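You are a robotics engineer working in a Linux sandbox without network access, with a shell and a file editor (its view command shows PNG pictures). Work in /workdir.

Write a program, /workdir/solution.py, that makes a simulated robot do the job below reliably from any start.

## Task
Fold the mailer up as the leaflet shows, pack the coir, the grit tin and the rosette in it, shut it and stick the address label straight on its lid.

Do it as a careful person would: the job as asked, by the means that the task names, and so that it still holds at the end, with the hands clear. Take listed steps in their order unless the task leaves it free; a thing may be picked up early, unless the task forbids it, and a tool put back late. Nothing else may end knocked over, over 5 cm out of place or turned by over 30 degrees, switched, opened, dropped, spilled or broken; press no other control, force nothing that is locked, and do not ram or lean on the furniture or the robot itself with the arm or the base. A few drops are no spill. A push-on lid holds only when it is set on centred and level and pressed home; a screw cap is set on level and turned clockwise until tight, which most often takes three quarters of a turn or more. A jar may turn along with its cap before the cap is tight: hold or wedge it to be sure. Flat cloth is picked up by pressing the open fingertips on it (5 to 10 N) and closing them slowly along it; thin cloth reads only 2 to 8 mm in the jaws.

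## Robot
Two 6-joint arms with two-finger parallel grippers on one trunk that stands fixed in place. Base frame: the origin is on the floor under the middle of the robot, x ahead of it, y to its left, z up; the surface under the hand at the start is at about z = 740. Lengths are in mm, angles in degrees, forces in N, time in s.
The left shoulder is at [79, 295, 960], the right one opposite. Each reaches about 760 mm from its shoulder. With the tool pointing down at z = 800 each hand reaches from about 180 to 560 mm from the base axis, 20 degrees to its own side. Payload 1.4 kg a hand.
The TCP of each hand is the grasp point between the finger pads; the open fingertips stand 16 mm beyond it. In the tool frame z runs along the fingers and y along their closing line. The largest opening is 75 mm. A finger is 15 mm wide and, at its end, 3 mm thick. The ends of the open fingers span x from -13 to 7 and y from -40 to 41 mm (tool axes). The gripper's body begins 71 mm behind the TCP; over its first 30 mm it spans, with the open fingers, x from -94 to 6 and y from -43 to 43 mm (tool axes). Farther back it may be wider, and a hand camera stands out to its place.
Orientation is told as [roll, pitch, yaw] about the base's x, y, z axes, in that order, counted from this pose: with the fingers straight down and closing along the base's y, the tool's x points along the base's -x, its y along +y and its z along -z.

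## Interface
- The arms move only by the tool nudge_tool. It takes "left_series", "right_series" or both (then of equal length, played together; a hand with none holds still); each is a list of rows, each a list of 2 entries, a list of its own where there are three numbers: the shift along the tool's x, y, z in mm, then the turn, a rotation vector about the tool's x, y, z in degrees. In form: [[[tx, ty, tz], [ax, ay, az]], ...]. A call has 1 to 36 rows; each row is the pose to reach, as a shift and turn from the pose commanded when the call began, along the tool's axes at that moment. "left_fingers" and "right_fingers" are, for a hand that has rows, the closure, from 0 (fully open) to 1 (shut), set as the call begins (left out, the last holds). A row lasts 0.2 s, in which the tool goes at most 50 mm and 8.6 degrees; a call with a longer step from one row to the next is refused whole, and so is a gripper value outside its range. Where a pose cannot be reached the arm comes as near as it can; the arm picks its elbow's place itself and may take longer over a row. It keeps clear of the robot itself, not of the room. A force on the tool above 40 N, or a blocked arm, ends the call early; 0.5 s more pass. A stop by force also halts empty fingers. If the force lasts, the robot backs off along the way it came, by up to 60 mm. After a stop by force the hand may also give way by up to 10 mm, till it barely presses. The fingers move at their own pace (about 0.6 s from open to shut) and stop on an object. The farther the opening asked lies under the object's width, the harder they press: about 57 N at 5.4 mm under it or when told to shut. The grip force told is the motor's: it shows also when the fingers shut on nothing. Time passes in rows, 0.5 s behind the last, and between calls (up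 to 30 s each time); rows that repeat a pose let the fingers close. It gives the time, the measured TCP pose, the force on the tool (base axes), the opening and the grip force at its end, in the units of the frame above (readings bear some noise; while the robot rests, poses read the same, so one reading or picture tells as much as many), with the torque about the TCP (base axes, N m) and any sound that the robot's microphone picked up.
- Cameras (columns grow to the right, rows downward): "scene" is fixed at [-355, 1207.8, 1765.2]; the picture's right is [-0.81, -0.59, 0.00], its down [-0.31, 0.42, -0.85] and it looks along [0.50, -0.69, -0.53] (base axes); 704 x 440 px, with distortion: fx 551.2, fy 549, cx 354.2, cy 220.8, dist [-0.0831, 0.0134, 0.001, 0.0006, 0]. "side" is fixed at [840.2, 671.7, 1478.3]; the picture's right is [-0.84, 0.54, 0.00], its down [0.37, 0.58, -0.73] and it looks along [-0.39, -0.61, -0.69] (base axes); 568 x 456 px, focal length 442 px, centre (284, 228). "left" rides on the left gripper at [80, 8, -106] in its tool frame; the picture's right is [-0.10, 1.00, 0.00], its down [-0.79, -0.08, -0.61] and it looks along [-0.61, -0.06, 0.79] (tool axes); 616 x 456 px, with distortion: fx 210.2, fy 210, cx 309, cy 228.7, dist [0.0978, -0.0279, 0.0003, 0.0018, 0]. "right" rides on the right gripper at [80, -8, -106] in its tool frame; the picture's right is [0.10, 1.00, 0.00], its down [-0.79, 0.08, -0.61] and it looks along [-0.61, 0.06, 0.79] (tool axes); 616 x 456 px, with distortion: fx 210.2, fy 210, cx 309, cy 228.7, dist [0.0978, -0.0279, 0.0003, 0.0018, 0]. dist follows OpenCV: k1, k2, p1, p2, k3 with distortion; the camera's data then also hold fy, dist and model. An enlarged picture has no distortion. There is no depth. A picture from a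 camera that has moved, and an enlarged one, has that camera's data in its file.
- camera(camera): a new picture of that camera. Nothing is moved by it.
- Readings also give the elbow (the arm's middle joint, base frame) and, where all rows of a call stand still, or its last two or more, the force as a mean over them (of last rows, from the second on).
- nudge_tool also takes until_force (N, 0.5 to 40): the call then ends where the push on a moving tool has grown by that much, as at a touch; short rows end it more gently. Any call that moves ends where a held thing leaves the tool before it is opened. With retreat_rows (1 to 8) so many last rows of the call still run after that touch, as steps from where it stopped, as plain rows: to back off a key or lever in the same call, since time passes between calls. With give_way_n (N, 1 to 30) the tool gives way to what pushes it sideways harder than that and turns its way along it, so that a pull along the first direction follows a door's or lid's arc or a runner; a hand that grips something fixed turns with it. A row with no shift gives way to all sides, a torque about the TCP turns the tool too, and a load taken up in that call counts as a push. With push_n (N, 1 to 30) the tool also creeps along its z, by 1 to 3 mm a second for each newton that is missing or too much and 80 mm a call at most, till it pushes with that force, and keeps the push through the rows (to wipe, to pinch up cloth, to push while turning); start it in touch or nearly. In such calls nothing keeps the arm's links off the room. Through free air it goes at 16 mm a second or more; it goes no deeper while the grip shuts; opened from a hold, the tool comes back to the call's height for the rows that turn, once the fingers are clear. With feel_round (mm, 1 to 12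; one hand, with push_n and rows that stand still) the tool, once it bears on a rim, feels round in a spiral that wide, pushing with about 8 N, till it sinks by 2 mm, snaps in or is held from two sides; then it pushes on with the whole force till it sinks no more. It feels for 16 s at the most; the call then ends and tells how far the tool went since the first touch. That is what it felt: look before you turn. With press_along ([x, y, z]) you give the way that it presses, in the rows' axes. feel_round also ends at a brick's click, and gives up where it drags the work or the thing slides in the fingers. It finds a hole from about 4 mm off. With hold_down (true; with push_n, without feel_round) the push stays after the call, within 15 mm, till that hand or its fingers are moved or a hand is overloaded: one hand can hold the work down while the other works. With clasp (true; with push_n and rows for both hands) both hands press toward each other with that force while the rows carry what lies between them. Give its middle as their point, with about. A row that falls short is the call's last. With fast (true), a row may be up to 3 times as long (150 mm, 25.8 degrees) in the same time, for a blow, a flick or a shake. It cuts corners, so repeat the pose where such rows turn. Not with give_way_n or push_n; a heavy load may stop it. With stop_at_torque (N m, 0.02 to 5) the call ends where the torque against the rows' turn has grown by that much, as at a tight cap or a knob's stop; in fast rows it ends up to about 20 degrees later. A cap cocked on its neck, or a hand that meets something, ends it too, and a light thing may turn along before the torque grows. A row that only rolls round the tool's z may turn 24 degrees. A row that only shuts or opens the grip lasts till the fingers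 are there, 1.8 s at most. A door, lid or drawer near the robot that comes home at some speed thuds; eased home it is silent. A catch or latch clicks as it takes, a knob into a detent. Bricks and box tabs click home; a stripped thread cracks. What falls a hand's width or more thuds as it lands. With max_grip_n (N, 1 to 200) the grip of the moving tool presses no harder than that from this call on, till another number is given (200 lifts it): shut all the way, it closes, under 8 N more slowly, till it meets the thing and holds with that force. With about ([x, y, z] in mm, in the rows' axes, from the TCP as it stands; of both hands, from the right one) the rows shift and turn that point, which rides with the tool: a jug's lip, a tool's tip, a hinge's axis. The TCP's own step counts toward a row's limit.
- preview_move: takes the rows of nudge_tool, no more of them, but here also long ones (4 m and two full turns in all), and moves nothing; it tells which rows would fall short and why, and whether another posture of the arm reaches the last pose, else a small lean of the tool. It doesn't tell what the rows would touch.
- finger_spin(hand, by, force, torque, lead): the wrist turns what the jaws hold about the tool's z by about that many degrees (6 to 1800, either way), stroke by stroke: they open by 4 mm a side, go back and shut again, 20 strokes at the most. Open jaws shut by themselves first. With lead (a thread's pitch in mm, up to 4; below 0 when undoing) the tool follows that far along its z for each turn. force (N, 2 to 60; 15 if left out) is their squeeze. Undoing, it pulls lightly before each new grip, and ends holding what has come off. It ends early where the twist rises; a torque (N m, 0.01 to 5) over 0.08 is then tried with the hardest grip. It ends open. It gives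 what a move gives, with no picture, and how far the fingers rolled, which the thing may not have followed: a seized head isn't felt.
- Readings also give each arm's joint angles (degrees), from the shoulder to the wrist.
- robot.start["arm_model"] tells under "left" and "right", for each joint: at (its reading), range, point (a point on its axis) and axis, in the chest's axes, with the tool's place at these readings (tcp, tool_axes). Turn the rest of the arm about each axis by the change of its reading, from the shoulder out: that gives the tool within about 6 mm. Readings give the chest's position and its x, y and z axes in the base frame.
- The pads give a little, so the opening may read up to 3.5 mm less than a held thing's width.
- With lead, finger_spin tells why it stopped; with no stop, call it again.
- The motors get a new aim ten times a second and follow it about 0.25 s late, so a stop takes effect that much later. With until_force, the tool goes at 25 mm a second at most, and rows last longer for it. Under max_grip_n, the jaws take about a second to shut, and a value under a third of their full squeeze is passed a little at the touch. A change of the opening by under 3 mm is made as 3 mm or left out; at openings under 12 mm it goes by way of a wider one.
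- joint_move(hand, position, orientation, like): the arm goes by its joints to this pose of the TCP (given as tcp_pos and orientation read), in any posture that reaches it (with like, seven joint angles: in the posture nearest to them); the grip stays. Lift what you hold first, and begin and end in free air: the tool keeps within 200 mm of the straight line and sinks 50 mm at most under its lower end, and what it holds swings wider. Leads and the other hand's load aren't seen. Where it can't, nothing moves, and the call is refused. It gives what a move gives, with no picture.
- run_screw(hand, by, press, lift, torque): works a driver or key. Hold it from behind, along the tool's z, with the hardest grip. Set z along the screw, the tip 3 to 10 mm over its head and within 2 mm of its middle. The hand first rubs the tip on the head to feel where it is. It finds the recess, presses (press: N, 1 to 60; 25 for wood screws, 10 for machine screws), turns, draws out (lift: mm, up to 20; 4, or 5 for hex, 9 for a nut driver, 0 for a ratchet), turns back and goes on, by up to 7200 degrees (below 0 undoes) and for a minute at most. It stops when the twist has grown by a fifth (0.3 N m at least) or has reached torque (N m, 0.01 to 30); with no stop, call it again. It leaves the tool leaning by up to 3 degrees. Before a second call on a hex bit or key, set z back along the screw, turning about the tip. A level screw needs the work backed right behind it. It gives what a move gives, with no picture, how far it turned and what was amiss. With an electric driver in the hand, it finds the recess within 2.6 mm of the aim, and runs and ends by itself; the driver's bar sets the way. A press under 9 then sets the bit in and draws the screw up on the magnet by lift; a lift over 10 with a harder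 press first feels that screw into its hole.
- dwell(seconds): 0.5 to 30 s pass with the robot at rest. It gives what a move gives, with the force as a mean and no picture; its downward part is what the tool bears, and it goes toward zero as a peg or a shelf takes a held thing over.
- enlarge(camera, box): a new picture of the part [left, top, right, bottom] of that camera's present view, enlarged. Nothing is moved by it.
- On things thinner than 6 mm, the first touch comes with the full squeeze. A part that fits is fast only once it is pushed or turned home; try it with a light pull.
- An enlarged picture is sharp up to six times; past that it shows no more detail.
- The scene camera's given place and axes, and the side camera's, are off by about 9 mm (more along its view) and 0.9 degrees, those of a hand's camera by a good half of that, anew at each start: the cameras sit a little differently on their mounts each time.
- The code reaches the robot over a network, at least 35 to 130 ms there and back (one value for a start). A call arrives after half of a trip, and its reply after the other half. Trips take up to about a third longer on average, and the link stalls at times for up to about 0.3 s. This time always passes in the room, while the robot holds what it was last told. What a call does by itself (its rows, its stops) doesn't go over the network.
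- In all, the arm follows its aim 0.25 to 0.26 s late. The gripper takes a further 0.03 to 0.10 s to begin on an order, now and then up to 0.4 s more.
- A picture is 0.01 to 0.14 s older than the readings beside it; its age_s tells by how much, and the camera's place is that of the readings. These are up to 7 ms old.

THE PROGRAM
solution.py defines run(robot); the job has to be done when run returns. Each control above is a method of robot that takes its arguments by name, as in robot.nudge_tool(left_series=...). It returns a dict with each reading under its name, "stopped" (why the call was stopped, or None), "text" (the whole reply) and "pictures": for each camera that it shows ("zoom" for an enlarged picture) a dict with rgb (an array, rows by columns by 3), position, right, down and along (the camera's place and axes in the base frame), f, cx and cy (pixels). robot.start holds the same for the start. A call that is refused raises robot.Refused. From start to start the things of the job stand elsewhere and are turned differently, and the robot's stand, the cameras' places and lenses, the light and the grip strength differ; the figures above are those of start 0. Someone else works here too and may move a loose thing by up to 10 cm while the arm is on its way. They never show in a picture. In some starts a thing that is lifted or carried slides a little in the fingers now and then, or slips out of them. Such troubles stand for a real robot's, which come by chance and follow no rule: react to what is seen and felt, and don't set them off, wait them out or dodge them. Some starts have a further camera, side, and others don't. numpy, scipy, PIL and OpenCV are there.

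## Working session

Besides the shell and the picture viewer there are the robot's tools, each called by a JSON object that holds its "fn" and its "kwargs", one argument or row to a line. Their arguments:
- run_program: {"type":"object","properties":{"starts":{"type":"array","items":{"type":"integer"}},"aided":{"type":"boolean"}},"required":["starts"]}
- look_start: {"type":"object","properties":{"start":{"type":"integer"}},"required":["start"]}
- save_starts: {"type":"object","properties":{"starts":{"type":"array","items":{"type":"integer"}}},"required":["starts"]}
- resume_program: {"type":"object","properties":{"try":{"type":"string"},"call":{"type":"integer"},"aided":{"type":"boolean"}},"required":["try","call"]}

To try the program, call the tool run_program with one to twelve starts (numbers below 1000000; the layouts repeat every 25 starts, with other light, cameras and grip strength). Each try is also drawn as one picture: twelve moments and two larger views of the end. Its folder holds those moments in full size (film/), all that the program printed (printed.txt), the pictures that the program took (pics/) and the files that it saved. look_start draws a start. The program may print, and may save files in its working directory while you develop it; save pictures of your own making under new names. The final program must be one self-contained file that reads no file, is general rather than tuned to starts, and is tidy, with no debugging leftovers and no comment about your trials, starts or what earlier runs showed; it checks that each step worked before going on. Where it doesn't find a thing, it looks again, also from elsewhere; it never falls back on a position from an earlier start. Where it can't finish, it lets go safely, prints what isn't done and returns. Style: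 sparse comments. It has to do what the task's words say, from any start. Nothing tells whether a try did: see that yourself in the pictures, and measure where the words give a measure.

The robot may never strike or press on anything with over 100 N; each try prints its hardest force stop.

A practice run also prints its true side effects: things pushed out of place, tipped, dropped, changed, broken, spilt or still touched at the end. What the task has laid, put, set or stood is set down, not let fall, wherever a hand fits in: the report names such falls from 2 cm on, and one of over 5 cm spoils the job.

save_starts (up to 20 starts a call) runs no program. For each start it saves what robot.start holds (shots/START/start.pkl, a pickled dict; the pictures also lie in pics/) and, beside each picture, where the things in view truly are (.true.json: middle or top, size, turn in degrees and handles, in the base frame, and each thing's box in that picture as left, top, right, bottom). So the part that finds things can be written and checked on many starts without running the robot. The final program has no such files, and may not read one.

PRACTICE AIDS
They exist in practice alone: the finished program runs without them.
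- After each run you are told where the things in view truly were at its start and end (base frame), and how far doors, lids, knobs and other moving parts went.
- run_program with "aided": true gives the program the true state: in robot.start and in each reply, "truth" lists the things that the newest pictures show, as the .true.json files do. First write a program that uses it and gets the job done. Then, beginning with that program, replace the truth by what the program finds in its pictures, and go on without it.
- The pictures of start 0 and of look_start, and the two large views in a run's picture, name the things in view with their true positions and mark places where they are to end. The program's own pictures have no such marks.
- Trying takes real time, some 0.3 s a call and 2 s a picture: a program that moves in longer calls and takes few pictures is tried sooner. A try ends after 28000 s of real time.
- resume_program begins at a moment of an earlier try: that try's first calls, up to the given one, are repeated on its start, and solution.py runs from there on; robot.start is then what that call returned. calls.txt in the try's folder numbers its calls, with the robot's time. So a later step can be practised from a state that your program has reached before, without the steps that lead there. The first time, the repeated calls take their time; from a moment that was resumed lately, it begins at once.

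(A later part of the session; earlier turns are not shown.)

```bash
cd /workdir; ls; cat core.py; cat steps.py; cat solution.py
```

```text
__pycache__
cat.py
chk.py
core.py
dev.py
lg
lib0.py
pics
plotlay.py
runs
shots
solution.py
start0
steps.py
t1.py
v
vis.py
import sys, os
import numpy as np, cv2
from PIL import Image
from scipy.spatial.transform import Rotation as Rot
np.set_printoptions(precision=1,suppress=True,linewidth=170)
from lib0 import R0,ori2R,R2ori,rv,logR,unit,sd,cd,SG,LIM,fk,ik,toolR,KP,tolog,extra,proj,CAM
L,R='left','right'
OTHER={L:R,R:L}
UP=np.array([0,0,1.]); TIP=np.array([1,0,16.]); EDGE=np.array([7,0,16.])
def vec(*v): return np.array(v,float)
def lean(ta=0,tb=0):
    "direction from the fingertip to the wrist for a lean away from the robot (ta) and outward (tb)"
    return unit([np.tan(np.radians(ta)),np.tan(np.radians(tb)),1])
def slant(el,az):
    "the same from an elevation and an azimuth counted from outward toward the lid"
    return vec(cd(el)*sd(az),cd(el)*cd(az),sd(el))
class Frame:
    def __init__(s,x,y,yaw,z=740.):
        s.o=vec(x,y,z); s.yaw=yaw; s.R=rv([0,0,yaw])
    def axes(s,h): return s.R*[1,SG[h],1]
    def __call__(s,h,tip,up=UP,cam=(-1,0,0),at=TIP,pad=None):
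        A=s.axes(h); T=toolR(-A@up,A@vec(*cam)); p=s.o+A@vec(*tip)-T@at
        if pad is not None:
            d=A@vec(*pad); p=p-T[:,1]*np.sign(T[:,1]@d)*np.linalg.norm(d)
        return p,T
    def local(s,h,X): return s.axes(h).T@(X-s.o)
class Bot:
    def __init__(s,robot):
        s.r=robot; s.last=robot.start; s.cmd={}; s.th={}; s.pressed={}; s.note(robot.start)
        for h in SG: s.sync(h)
    def note(s,r):
        if 'left_tcp_pos' in r: s.last=r
        for t in r.get('truth',[]): s.th[t['name']]=t
        s.fresh={t['name'] for t in r.get('truth',[])}
        return r
    def pose(s,h): return np.array(s.last[h+'_tcp_pos']),ori2R(s.last[h+'_orientation'])
    def tip(s,h,at=TIP): p,T=s.pose(h); return p+T@at
    def F(s,h): return np.array(s.last.get(h+'_mean force',s.last[h+'_wrist_force']))
    def width(s,h): return s.last[h+'_grip_width']
    def sync(s,*hs):
        for h in hs: s.cmd[h]=s.pose(h)
    def send(s,rows,jaws={},**kw):
        N=len(next(iter(rows.values())))
        for i in range(0,N,36):
            a=dict(kw)
            for h in rows:
                p0,T0=s.cmd[h]
                a[h+'_series']=[[(T0.T@(p-p0)).round(3).tolist(),logR(T0.T@T).round(3).tolist()] for p,T in rows[h][i:i+36]]
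                if h in jaws: a[h+'_fingers']=1-jaws[h]/75
                if 'along' in kw: a['press_along']=(T0.T@unit(a.pop('along'))).round(4).tolist()
            r=s.note(s.r.nudge_tool(**a))
            for h in rows:
                s.cmd[h]=rows[h][i:i+36][-1]
                if h+' hand out of reach' in r['text']: print('  SHORT',extra(r)[0][:200]); s.sync(h)
            if r['stopped']:
                print('  STOP',r['stopped'][:120]); s.sync(*rows); break
        return r
    def go(s,ways,jaws={},step=25,turn=6,rest=0,**kw):
        ways={h:[s.cmd[h]]+(w if isinstance(w,list) else [w]) for h,w in ways.items()}
        rows={h:[] for h in ways}
        for k in range(1,max(len(w) for w in ways.values())):
            seg={h:(w[min(k-1,len(w)-1)],w[min(k,len(w)-1)]) for h,w in ways.items()}
            n=max(int(np.ceil(max(np.linalg.norm(b[0]-a[0])/step,np.linalg.norm(logR(a[1].T@b[1]))/turn,1e-3))) for a,b in seg.values())
            for h,(a,b) in seg.items():
                d=logR(a[1].T@b[1])
                rows[h]+=[(a[0]+(b[0]-a[0])*i/n,a[1]@rv(d*i/n)) for i in range(1,n+1)]
        return s.send({h:w+w[-1:]*rest for h,w in rows.items()},jaws,**kw)
    def shift(s,ways,jaws={},**kw):
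        return s.send({h:[(s.cmd[h][0]+d,s.cmd[h][1]) for d in ds] for h,ds in ways.items()},jaws,**kw)
    def settle(s,goals,tries=2,tol=1.2):
        for i in range(tries):
            e={h:g[0]-s.pose(h)[0] for h,g in goals.items()}
            if max(np.linalg.norm(v) for v in e.values())<tol: break
            s.shift({h:[v*.8]*2 for h,v in e.items()})
        for h,g in goals.items(): s.cmd[h]=(np.array(g[0]),s.cmd[h][1])
    def give(s,h,F,at=TIP):
        "command shift that makes a fingertip push with the force F"
        P,A,T=fk(h,np.array(s.last[h+'_joint angles'])[[0,1,3,4,5,6]])
        J=np.cross(A,(P[6]+T@at-P[:6])/1000).T
        return 1000*J@((J.T@vec(*F))/KP)
    def feel(s,h,force=4):
        rows=int(np.clip((s.tip(h)[2]-740)/3+3,4,14))
        return s.shift({h:[0*UP]*rows},push_n=force,along=-UP)
    def hold(s,h,force=22):
        s.feel(h); s.pressed[h]=0*UP; more=force-4
        for i in range(3):
            g=s.give(h,-UP*more); n=int(np.linalg.norm(g)/8)+1; s.pressed[h]=s.pressed[h]+g
            s.shift({h:[g*min(1,i/n) for i in range(1,n+2)]})
            more=force+2-s.F(h)[2]
            if more<5: break
    def unhold(s,h,up=50):
        g=s.pressed.pop(h,0*UP); s.shift({h:[-g/2,-g,-g]+[-g+UP*up*i/3 for i in (1,2,3,3)]}); s.sync(h)
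    # development aids
    def pic(s,cam,name=None):
        p=s.note(s.r.camera(camera=cam))['pictures'][cam]
        if name: Image.fromarray(p['rgb']).save(name+'.png')
        return p
    def zoom(s,cam,X,w,name):
        if not hasattr(s,'cams'): s.cams=dict(s.r.start.get('pictures',{}))
        if cam not in s.cams: s.cams[cam]=s.pic(cam)
        c=proj(s.cams[cam],X); H,W=s.cams[cam]['rgb'].shape[:2]
        h=w*H/W; x=np.clip(c[0],w,W-w); y=np.clip(c[1],h,H-h)
        p=s.note(s.r.enlarge(camera=cam,box=[int(x-w),int(y-h),int(x+w),int(y+h)]))['pictures']['zoom']
        Image.fromarray(p['rgb']).save(name+'.png'); return p
    def truth(s):
        m=s.th['mailer']; return Frame(m['centre'][0],m['centre'][1],m['yaw']+90)
    def st(s,M,tag,h,*names,at=EDGE):
        m=s.th['mailer']; d=M.R.T@(np.array(m['centre'])-M.o)
        A=' '.join('%s=%s'%(''.join(w[0] for w in n.split()),'%.0f'%s.th['mailer '+n]['now'] if 'mailer '+n in s.fresh else '?') for n in names)
        print(tag,h[0],M.local(h,s.tip(h,at)).round(),'F',s.F(h).round(),'w%.0f'%s.width(h),'oF%.0f'%s.F(OTHER[h])[2],A,'M %.0f %.0f %.0f r%.0f t%.0f'%(*d,m['yaw']+90-M.yaw,m['tilt']))
    def all(s):
        m=s.th['mailer']
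        print('  ALL',' | '.join(f"{n[7:]} {t['now']:.0f}" for n,t in s.th.items() if 'now' in t and abs(t['now'])>2 and n in s.fresh),'| M',m['centre'],m['yaw']+90,m['tilt'])
from core import *
def drag(B,M,T,pts=(10,135,0)):
    at=lambda F,h,z: (F(h,vec(*pts)+UP*z)[0]+(F.R@R0-R0)@TIP,R0)
    B.go({h:[at(M,h,70),at(M,h,14)] for h in SG},{h:0 for h in SG},rest=1)
    B.shift({h:[0*UP]*7 for h in SG},push_n=5)
    goal={h:B.pose(h)[0]+at(T,h,0)[0]-at(M,h,0)[0] for h in SG}
    for i in range(4):
        d={h:(goal[h]-B.pose(h)[0])*[1,1,0] for h in SG}; far=max(np.linalg.norm(v) for v in d.values())
        if far<4: break
        n=int(far/12)+1
        B.shift({h:[d[h]*min(1,i/n) for i in range(1,n+2)] for h in SG},push_n=5); B.st(T,'drag',L,at=TIP); B.st(T,'drag',R,at=TIP)
    B.shift({h:[UP*z for z in (15,40,70,70)] for h in SG}); B.sync(L,R); B.st(T,'up',L,at=TIP)
def hinge(a,b,th,r,rw=0,e=0):
    "a point of the lid assembly and its axes, with the back wall at th degrees"
    rh=vec(cd(th),0,sd(th)); n=vec(-sd(th),0,cd(th)); w=vec(0,cd(e),0)+n*sd(e)
    return vec(a,b,1.5)+r*rh+rw*w,rh,n,w
def lift_wing(B,M):
    s=lambda t: B.st(M,t,L,'left lid wing','lid','back wall')
    W=lambda b,z: M(L,(205,b,z),lean(-15,12),at=EDGE,pad=(0,15,0)); H=lambda z: M(R,(200,60,z),lean(-15,10))
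    B.go({L:[W(166,100),W(166,12)],R:[H(100),H(16)]},{L:30,R:0},rest=1)
    B.hold(R,24); B.feel(L,5); s('down')
    B.shift({L:[M.R@(0,-min(40,7*i),0) for i in range(1,8)]},push_n=5,along=-UP); s('pre')
    B.cmd[L]=W(126,-3+B.give(L,-7*UP)[2])
    B.go({L:[W(*w) for w in [(126,6),(123,18),(118,29),(115,35)]]},step=6); s('up')
    B.go({L:[W(150,44),W(178,48)]},step=12,rest=1); s('off'); B.sync(L)
def wing_pose(M,wall,lid,e,inc=0,rw=38,d=(0,0,0),r=59):
    p,rh,n,w=hinge(64+69*cd(wall),93,lid,r,rw,e)
    return M(L,p+UP*69*sd(wall)+d,w*cd(inc)+rh*sd(inc),-rh,EDGE)
def pinch_wing(B,M,e=35):
    s=lambda t: B.st(M,t,L,'left lid wing','lid','back wall')
    G=lambda *a,**k: wing_pose(M,*a,**k)
    B.go({L:[G(0,0,e,d=(0,34,30)),G(0,0,e,d=(0,32,3))]},{L:46},rest=1); B.settle({L:G(0,0,e,d=(0,32,0))}); s('set')
    B.go({L:G(0,0,e)},step=8,rest=1); s('in')
    B.go({L:G(0,0,e)},{L:0},rest=4); s('shut')
    B.unhold(R,60); s('free')
    H=lambda z: M(R,(-35,35,z),lean(-20,10),(0,1,0))
    B.go({R:[H(80),H(14)]},rest=1); B.hold(R,24); s('held')
def carry(B,M,ahead=65):
    s=lambda t: B.st(M,t,L,'left lid wing','lid','back wall')
    G=lambda th,e,inc=0,**k: wing_pose(M,th,th,e,inc,**k)
    B.go({L:[G(*v) for v in [(12,33),(25,30),(45,26,3),(70,20,10),(90,15,22),(106,8,32)]]},step=10,rest=1); s(106)
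    B.go({L:[G(*v) for v in [(80,12,28),(52,16,20)]]},step=15,rest=1); s('rest')
    B.unhold(R,60); s('free')
    M=Frame(*(M.o+M.R@(ahead,0,0))[:2],M.yaw)
    H=lambda z: M(R,(0,213,z))
    B.go({L:G(52,16,20),R:[H(90)]},{R:40},step=15); s('moved')
    B.go({R:H(14)},rest=1); B.hold(R,24); s('held')
    for w in [[(70,14,24),(90,12,28),(115,0,38)],[(135,-5,45)],[(145,-10,48)],[(152,-14,48)]]:
        B.go({L:[G(*v) for v in w]},step=10,rest=1); s(w[-1])
    B.zoom('scene',M.o+(40,0,60),130,'s1')
    for i in range(2):
        B.go({L:[G(135,-5,45),G(115,0,40),G(135,-5,45),G(152,-14,48)]},step=15,rest=1); s('again')
    B.go({L:[G(*v) for v in [(135,-5,45),(115,0,40),(95,8,35),(76,14,30)]]},step=15,rest=1); s('back')
    p,T=B.cmd[L]; B.go({L:(p,T)},{L:45},rest=3); B.go({L:(p-T[:,2]*45,T)},step=15); s('off')
    B.unhold(R,60); s('free')
    B.zoom('scene',M.o+(40,0,60),130,'s2')
import sys; sys.path.insert(0,'/workdir')
from steps import *
def run(robot):
    tolog(); B=Bot(robot)
    drag(B,B.truth(),Frame(320,20,2)); M=B.truth(); B.all()
    lift_wing(B,M); pinch_wing(B,M); carry(B,M); B.all()
```

```bash
cd /workdir; cat lib0.py; cat chk.py; cat lg; cat cat.py; cat vis.py; ls runs | tail -50
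```

```text
import numpy as np, json, pickle, os, sys
from PIL import Image
from scipy.spatial.transform import Rotation as Rot
R0=np.diag([-1.,1,-1])
def ori2R(o): return Rot.from_euler('xyz',o,degrees=True).as_matrix()@R0
def R2ori(R): return Rot.from_matrix(R@R0).as_euler('xyz',degrees=True)
def rv(v): return Rot.from_rotvec(np.radians(v)).as_matrix()
def logR(R): return np.degrees(Rot.from_matrix(R).as_rotvec())
np.set_printoptions(precision=1,suppress=True,linewidth=150)
from vis import proj
SG={'left':1,'right':-1}
LIM=np.array([[-148,173],[-88,118],[2,175],[-88,88],[2,178],[-118,118.]])
def unit(v):
    v=np.asarray(v,float); return v/np.linalg.norm(v)
def fk(h,q):
    s=SG[h]
    P=np.array([[60,300*s,919],[80,300*s,960],[80,300*s,1224],[325,300*s,1284],[325,300*s,1210],[325,300*s,1174.7],[281,300*s,1043.7]],float)
    A=np.array([[0,0,-s],[0,1,0],[0,1,0],[0,1,0],[s,0,0],[0,0,s]],float); T=R0.copy()
    dq=np.array(q,float)-[0,0,90,90,90,0]
    for i in range(6):
        R=rv(A[i]*dq[i]); P[i+1:]=P[i]+(P[i+1:]-P[i])@R.T; A[i+1:]=A[i+1:]@R.T; T=R@T
    return P,A,T
def ik(h,p,R):
    s=SG[h]; W=np.asarray(p,float)+R@[-44,0,-166.3]-[60,300*s,960]
    az=np.arctan2(W[1],W[0]); Rz=rv([0,0,np.degrees(az)]); W=Rz.T@W; T=Rz.T@R
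    z=T[:,2]; pitch=np.arctan2(-z[0],-z[2]); side=np.arcsin(np.clip(z[1],-1,1))
    X=W[0]-20+74*np.sin(pitch); Z=W[2]+74*np.cos(pitch)
    L1,L2=264,np.hypot(245,60); D=np.hypot(X,Z)
    c=(D*D-L1*L1-L2*L2)/(2*L1*L2); e=np.arccos(np.clip(c,-1,1))
    q2=np.arctan2(X,Z)-np.arctan2(L2*np.sin(e),L1+L2*np.cos(e)); q3=e+np.arctan2(60,245)
    M=(rv([0,np.degrees(pitch),0])@rv([np.degrees(side),0,0])).T@T@R0
    q=np.degrees([-s*az,q2,q3,np.pi+pitch-q2-q3,np.pi/2+s*side,s*np.arctan2(M[1,0],M[0,0])])
    m=min((q-LIM[:,0]).min(),(LIM[:,1]-q).min(),(L1+L2-D)*.5)
    return q,m
def toolR(z,x):
    z=unit(z); x=unit(x-z*np.dot(x,z)); return np.stack([x,np.cross(z,x),z],1)
class Bot:
    def __init__(s,robot):
        s.r=robot; s.last=robot.start; s.cmd={}; s.th={}; s.note(robot.start)
        for h in SG: s.sync(h)
    def note(s,r):
        if 'left_tcp_pos' in r: s.last=r
        for t in r.get('truth',[]): s.th[t['name']]=t
        return r
    def pose(s,h): return np.array(s.last[h+'_tcp_pos']),ori2R(s.last[h+'_orientation'])
    def F(s,h): return np.array(s.last.get(h+'_mean force',s.last[h+'_wrist_force']))
    def sync(s,h): s.cmd[h]=s.pose(h)
    def go(s,step=25,turn=6,hold=0,grip={},**kw):
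        ways={h:kw.pop(h) for h in SG if h in kw}
        ways={h:[s.cmd[h]]+[(np.array(p,float),R) for p,R in (w if isinstance(w,list) else [w])] for h,w in ways.items()}
        rows={h:[] for h in ways}
        for k in range(1,max(len(w) for w in ways.values())):
            seg={h:(w[min(k-1,len(w)-1)],w[min(k,len(w)-1)]) for h,w in ways.items()}
            n=max(int(np.ceil(max(np.linalg.norm(b[0]-a[0])/step,np.linalg.norm(logR(a[1].T@b[1]))/turn,1e-3))) for a,b in seg.values())
            for h,(a,b) in seg.items():
                d=logR(a[1].T@b[1])
                rows[h]+=[(a[0]+(b[0]-a[0])*i/n,a[1]@rv(d*i/n)) for i in range(1,n+1)]
        for h in rows: rows[h]+=[rows[h][-1]]*hold
        N=len(next(iter(rows.values())))
        for i in range(0,N,36):
            a=dict(kw)
            for h in rows:
                p0,Rc=s.cmd[h]
                a[h+'_series']=[[(Rc.T@(p-p0)).round(3).tolist(),logR(Rc.T@R).round(3).tolist()] for p,R in rows[h][i:i+36]]
                if h in grip: a[h+'_fingers']=float(grip[h])
            r=s.note(s.r.nudge_tool(**a))
            for h in rows: s.cmd[h]=rows[h][i:i+36][-1]
            for h in rows:
                if h+' hand out of reach' in r['text']: print('  SHORT',extra(r)); s.sync(h)
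            if r['stopped']:
                print('  STOP',r['stopped'])
                for h in rows: s.sync(h)
                break
        return r
    def show(s,tag,*hs):
        for h in hs or SG:
            p,R=s.pose(h)
            print(f"{tag} t={s.last['time_s']} {h} p={p} err={p-s.cmd[h][0]} rot={logR(R@s.cmd[h][1].T)} F={s.F(h)} w={s.last[h+'_grip_width']}")
    def angles(s,*keys):
        print('   ',' | '.join(f"{n[7:]} {t['now']:.0f}" for n,t in s.th.items() if 'now' in t and (any(k in n for k in keys) if keys else abs(t['now'])>1.5)),'| M',s.th['mailer']['centre'],s.th['mailer']['yaw'],s.th['mailer']['tilt'])
    def zoom(s,cam,X,w,name):
        c=proj(s.r.start['pictures'][cam] if cam in s.r.start.get('pictures',{}) else s.pic(cam),X)
        H,W=(440,704) if cam=='scene' else (456,568)
        h=w*H/W; x=np.clip(c[0],w,W-w); y=np.clip(c[1],h,H-h)
        r=s.note(s.r.enlarge(camera=cam,box=[int(x-w),int(y-h),int(x+w),int(y+h)]))
        p=r['pictures']['zoom']; Image.fromarray(p['rgb']).save(name+'.png'); return p
    def pic(s,cam,name=None):
        p=s.note(s.r.camera(camera=cam))['pictures'][cam]
        if name: Image.fromarray(p['rgb']).save(name+'.png')
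        return p
TIP=np.array([1,0,16.])
class Frame:
    def __init__(s,B):
        m=B.th['mailer']; s.o=np.array([m['centre'][0],m['centre'][1],740.]); s.R=rv([0,0,m['yaw']+90])
    def __call__(s,tip,z=(0,0,-1),x=(-1,0,0),at=TIP):
        R=s.R@toolR(z,np.array(x,float)); return s.o+s.R@np.array(tip,float)-R@at,R
    def tip(s,B,h,at=TIP):
        p,R=B.pose(h); return s.R.T@(p+R@at-s.o)
def sd(a): return np.sin(np.radians(a))
def cd(a): return np.cos(np.radians(a))
def tolog():
    sys.stdout=open('log.txt','w',buffering=1)
def extra(r):
    return [l for l in r['text'].split('\n') if not l.startswith(('left_','right_','chest','time_s','left joints','right joints'))]
CAM={'left':dict(position=[80,8,-106],right=unit([-.1,1,0]),down=unit([-.79,-.08,-.61]),along=unit([-.61,-.06,.79]),f=210.2,cx=309,cy=228.7,dist=[.0978,-.0279,.0003,.0018,0]),
     'right':dict(position=[80,-8,-106],right=unit([.1,1,0]),down=unit([-.79,.08,-.61]),along=unit([-.61,.06,.79]),f=210.2,cx=309,cy=228.7,dist=[.0978,-.0279,.0003,.0018,0])}
def hzoom(B,h,at,w,name):
    c=proj(CAM[h],at); hh=w*456/616
    r=B.note(B.r.enlarge(camera=h,box=[int(c[0]-w),int(c[1]-hh),int(c[0]+w),int(c[1]+hh)]))
    p=r['pictures']['zoom']; Image.fromarray(p['rgb']).save(name+'.png'); return p
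def touch(B,h,force=6,depth=25,d=(0,0,-1)):
    p,R=B.cmd[h]; o=sys.stdout; sys.stdout=open(os.devnull,'w')
    r=B.go(**{h:(p+np.array(d)*depth,R)},step=3,until_force=force); sys.stdout=o
    if not r['stopped']: print('  no touch')
    return r
def shift(B,h,d,**k):
    p,R=B.cmd[h]; return B.go(**{h:(p+np.array(d),R)},**k)
def press(B,h,force=18):
    touch(B,h,8)
    for i in range(4):
        f=B.F(h)[2]
        if f>force-2: break
        shift(B,h,(0,0,-min(4,(force-f)/3)),hold=1)
def lean(ta=0,tb=0):
    "tool z for a hand leaning ta deg away from the robot and tb deg to the left"
    return -unit([np.tan(np.radians(ta)),np.tan(np.radians(tb)),1])
def ang(B,*names): return [B.th['mailer '+n]['now'] if 'mailer '+n in B.th else None for n in names]
def mpose(B,M):
    m=B.th['mailer']; return np.r_[M.R.T@(np.array(m['centre'])-M.o),m['yaw']+90-np.degrees(np.arctan2(M.R[1,0],M.R[0,0])),m['tilt']]
def pin(B,h,force=20,d=(0,0,-1),rows=8):
    R=B.cmd[h][1]
    r=B.note(B.r.nudge_tool(**{h+'_series':[[[0,0,0],[0,0,0]]]*rows},push_n=force,press_along=(R.T@unit(d)).round(4).tolist(),hold_down=True))
    B.sync(h); return r
def rel(B,h,ds,along=None,**kw):
    "rows as base-frame shifts from the present command"
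    p,R=B.cmd[h]
    if along is not None: kw['press_along']=(R.T@unit(along)).round(4).tolist()
    r=B.note(B.r.nudge_tool(**{h+'_series':[[(R.T@np.array(d,float)).round(3).tolist(),[0,0,0]] for d in ds]},**kw))
    B.cmd[h]=(p+ds[-1],R)
    if r['stopped']: print('  STOP',r['stopped']); B.sync(h)
    return r
KP=np.array([280,400,400,25,15,10.])
def give(B,h,F,at=TIP):
    "command shift that makes the point at of the tool push with F"
    q=np.array(B.last[h+'_joint angles'])[[0,1,3,4,5,6]]; P,A,T=fk(h,q)
    J=np.cross(A,(P[6]+T@at-P[:6])/1000).T
    return 1000*J@((J.T@np.array(F,float))/KP)
def hold(B,h,force=15,d=(0,0,-1),side=(0,0,0)):
    rel(B,h,[(0,0,0)]*7,d,push_n=4)
    g=give(B,h,unit(d)*(force-4)+side); n=int(np.linalg.norm(g)/8)+1
    rel(B,h,[g*min(1,i/n) for i in range(1,n+2)]); B.held=getattr(B,'held',{}); B.held[h]=g
def unhold(B,h,up=40):
    g=getattr(B,'held',{}).get(h,np.zeros(3)); rel(B,h,[-g/2,-g]+[-g+(0,0,up*i/3) for i in (1,2,3,3)]); B.sync(h)
def settle(B,h,pose,n=2,**k):
    for i in range(n):
        p,R=B.pose(h); e=pose[0]-p
        if np.linalg.norm(e)<1: break
        rel(B,h,[e,e],**k)
    B.cmd[h]=(np.array(pose[0]),B.cmd[h][1])
from lib0 import *
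def hull(w=0):
    y=w/2
    P=[[7,y+2.5,16],[-5,y+2.5,16],[7,y+7.5,-10],[-30,y+7.5,-10],[7,y+24,-52],[-52,y+16,-33],[-98,y+24,-52],[-98,y+24,-62],[7,y+24,-62],[5,41,-62],[5,41,-87],[-97,41,-62],[-97,41,-87],
       [70,23,-95],[100,23,-95],[70,23,-125],[100,23,-125],[-14,30,-166],[-74,30,-166],[-14,30,-200],[-110,30,-200],[-110,30,-140]]
    P=np.array(P,float); return np.r_[P,P*[1,-1,1]]
def check(h,poses,w=0,tag=None):
    H=hull(w); out=[]
    for p,R in poses:
        q,m=ik(h,p,R); X=p+H@R.T; k=X[:,2].argmin()
        low=X[X[:,2]<850]; 
        out.append((m,X[k,2]-740,low[:,0].min() if len(low) else 999))
        if tag: print(tag,'q',q,'m %.0f low %.0f %s xmin %.0f'%(m,X[k,2]-740,H[k],out[-1][2]))
    return np.min(out,0)
class Fr(Frame):
    def __init__(s,x,y,yaw): s.o=np.array([x,y,740.]); s.R=rv([0,0,yaw])
#!/bin/bash
d=$(ls -d /workdir/runs/* | tail -1); [ -n "$1" ] && d=$(ls -d /workdir/runs/$1_*)
cat $d/log.txt | cut -c1-260; grep -A12 Traceback $d/printed.txt | tail -8; tail -1 $d/calls.txt
import sys,glob
from PIL import Image
d=sorted(glob.glob('/workdir/runs/*'))[-1] if not sys.argv[1].isdigit() else glob.glob('/workdir/runs/%s_*'%sys.argv[1])[0]
names=[a for a in sys.argv[1:] if not a.isdigit()]
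fs=[f for n in names for f in sorted(glob.glob(d+'/'+n+'.png'))]
ims=[Image.open(f) for f in fs]; n=len(ims); c=1 if n==1 else 2 if n<=4 else 3 if n<=9 else 4
w=min(704,1600//c); h=int(w*max(i.size[1]/i.size[0] for i in ims))
W=Image.new('RGB',(w*c,h*((n+c-1)//c)))
for j,i in enumerate(ims): W.paste(i.resize((w,int(w*i.size[1]/i.size[0])),Image.LANCZOS),((j%c)*w,(j//c)*h))
W.save('/workdir/v/a.png'); print(d,[f.split('/')[-1] for f in fs])
import numpy as np, cv2, pickle
from PIL import Image
def proj(p,X):
    X=np.asarray(X,float); d=X-np.asarray(p['position'])
    x=d@np.asarray(p['right']); y=d@np.asarray(p['down']); z=d@np.asarray(p['along'])
    x=x/z; y=y/z
    if 'dist' in p:
        k1,k2,p1,p2,k3=p['dist']; r2=x*x+y*y; g=1+k1*r2+k2*r2*r2+k3*r2**3
        x,y=x*g+2*p1*x*y+p2*(r2+2*x*x), y*g+p1*(r2+2*y*y)+2*p2*x*y
    return np.stack([p['f']*x+p['cx'],p.get('fy',p['f'])*y+p['cy']],-1)
def rect(p,c,yaw,z,ur,vr,s):
    u=np.arange(ur[0],ur[1],1/s); v=np.arange(vr[1],vr[0],-1/s)
    U,V=np.meshgrid(u,v); a=np.radians(yaw)
    X=np.stack([c[0]+U*np.cos(a)-V*np.sin(a),c[1]+U*np.sin(a)+V*np.cos(a),U*0+z],-1)
    m=proj(p,X).astype(np.float32)
    return cv2.remap(p['rgb'],m[...,0],m[...,1],cv2.INTER_CUBIC)
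003_start0
004_start7
005_start1
006_start7
007_start7
008_start7
009_start1
010_start1
011_start15
012_start15
013_start15
014_start15
015_start15
016_start15
017_start15
018_start15
019_start15
020_start15
021_start15
022_start15
023_start15
024_start15
025_start15
026_start15
027_start15
028_start15
029_start15
030_start15
031_start15
032_start13
033_start15
034_start15
035_start15
036_start15
037_start15
038_start15
039_start15
040_start15
041_start15
042_start15
```

```bash
cd /workdir; ./lg 042; python3 cat.py 042 's[12]'
```

```text
drag l [ 37. 131.   1.] F [7. 1. 8.] w0 oF10  M 29 -2 1 r-3 t0
drag r [ 28. 135.   3.] F [ 8. -1. 10.] w0 oF8  M 29 -2 1 r-3 t0
drag l [  7. 133.   2.] F [ 6. -1.  5.] w0 oF6  M 6 -1 1 r-2 t0
drag r [  9. 134.   3.] F [6. 1. 6.] w0 oF5  M 6 -1 1 r-2 t0
up l [-13. 140.  68.] F [ 0.  1. -3.] w0 oF-4  M 5 -1 2 r-1 t0
  ALL  | M [325.0, 19.0, 742.0] 1.0 0
down l [200. 153.  -1.] F [-0.  0.  4.] w30 oF25 llw=0 l=0 bw=-0 M 0 0 2 r0 t0
pre l [200. 132.  -1.] F [-8. 11.  8.] w30 oF25 llw=-0 l=0 bw=-0 M 0 0 2 r0 t0
up l [200. 121.  35.] F [-0.  7. -2.] w30 oF25 llw=35 l=0 bw=-0 M 0 0 2 r0 t0
off l [201. 166.  50.] F [ 7. -1. -2.] w30 oF24 llw=12 l=0 bw=-0 M 0 0 2 r0 t0
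set l [193. 156.  24.] F [-9. -2.  2.] w46 oF25 llw=12 l=0 bw=-0 M 0 0 2 r0 t0
in l [191. 126.  21.] F [11.  5. -1.] w46 oF25 llw=12 l=0 bw=-0 M 0 0 2 r0 t0
shut l [192. 124.  25.] F [ 7.  3. -0.] w2 oF25 llw=34 l=0 bw=-0 M 0 0 2 r0 t0
free l [191. 122.  25.] F [ 7.  3. -0.] w2 oF-2 llw=33 l=0 bw=-0 M -1 -1 2 r-1 t0
held l [191. 122.  25.] F [ 4.  1. -0.] w2 oF24 llw=33 l=0 bw=0 M -2 -1 1 r-1 t0
106 l [ 26. 136. 119.] F [ 8.  5. -6.] w2 oF28 llw=12 l=? bw=103 M -1 -1 6 r-1 t3
rest l [135. 132. 104.] F [-6. -4.  2.] w2 oF20 llw=17 l=7 bw=50 M 3 -3 1 r-2 t0
free l [134. 132. 105.] F [-7. -1.  1.] w2 oF-5 llw=16 l=4 bw=52 M 5 -5 2 r-1 t0
moved l [135. 131. 107.] F [-11.  -3.  -0.] w2 oF0 llw=16 l=2 bw=? M 8 -6 2 r-1 t0
held l [135. 131. 107.] F [-8. -2.  0.] w2 oF24 llw=16 l=2 bw=? M 8 -6 2 r-1 t0
(115, 0, 38) l [ 13. 125. 127.] F [3. 7. 4.] w2 oF23 llw=4 l=? bw=? M 4 -7 15 r0 t6
(135, -5, 45) l [-20. 128. 102.] F [-2.  8.  7.] w2 oF23 llw=3 l=? bw=? M 4 -7 15 r0 t8
(145, -10, 48) l [-29. 132.  89.] F [2. 5. 5.] w2 oF23 llw=-1 l=? bw=? M 1 -7 13 r1 t6
  SHORT left hand out of reach, approached as far as the arm can: row 2 (row 2: joint 3 at its end (1 is at the shoulder); short by 8.0 mm and 4.0 degrees)
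(152, -14, 48) l [-33. 135.  80.] F [0. 8. 6.] w2 oF22 llw=-6 l=? bw=? M -1 -7 9 r1 t4
  SHORT left hand out of reach, approached as far as the arm can: row 15 (row 15: joint 3 at its end (1 is at the shoulder); short by 6.0 mm and 3.0 degrees)
again l [-39. 134.  71.] F [ 0. 11.  8.] w2 oF21 llw=-12 l=? bw=? M -7 -12 1 r3 t0
  SHORT left hand out of reach, approached as far as the arm can: row 15 (row 15: joint 3 at its end (1 is at the shoulder); short by 6.0 mm and 3.0 degrees)
again l [-40. 131.  71.] F [-2. 13.  8.] w2 oF22 llw=-12 l=? bw=? M -6 -15 1 r3 t0
back l [ 86. 128. 117.] F [-7.  6.  6.] w2 oF22 llw=12 l=10 bw=? M -0 -14 1 r1 t0
off l [ 81. 154. 142.] F [-0. -0. -2.] w44 oF22 llw=2 l=? bw=? M -0 -14 1 r1 t0
free l [ 79. 154. 143.] F [ 0. -0. -3.] w44 oF-3 llw=2 l=? bw=? M -0 -13 1 r1 t0
  ALL left lid wing 2 | M [390.0, 7.0, 741.0] 2.0 0
41 95.4 s enlarge
/workdir/runs/042_start15 ['s1.png', 's2.png']
```

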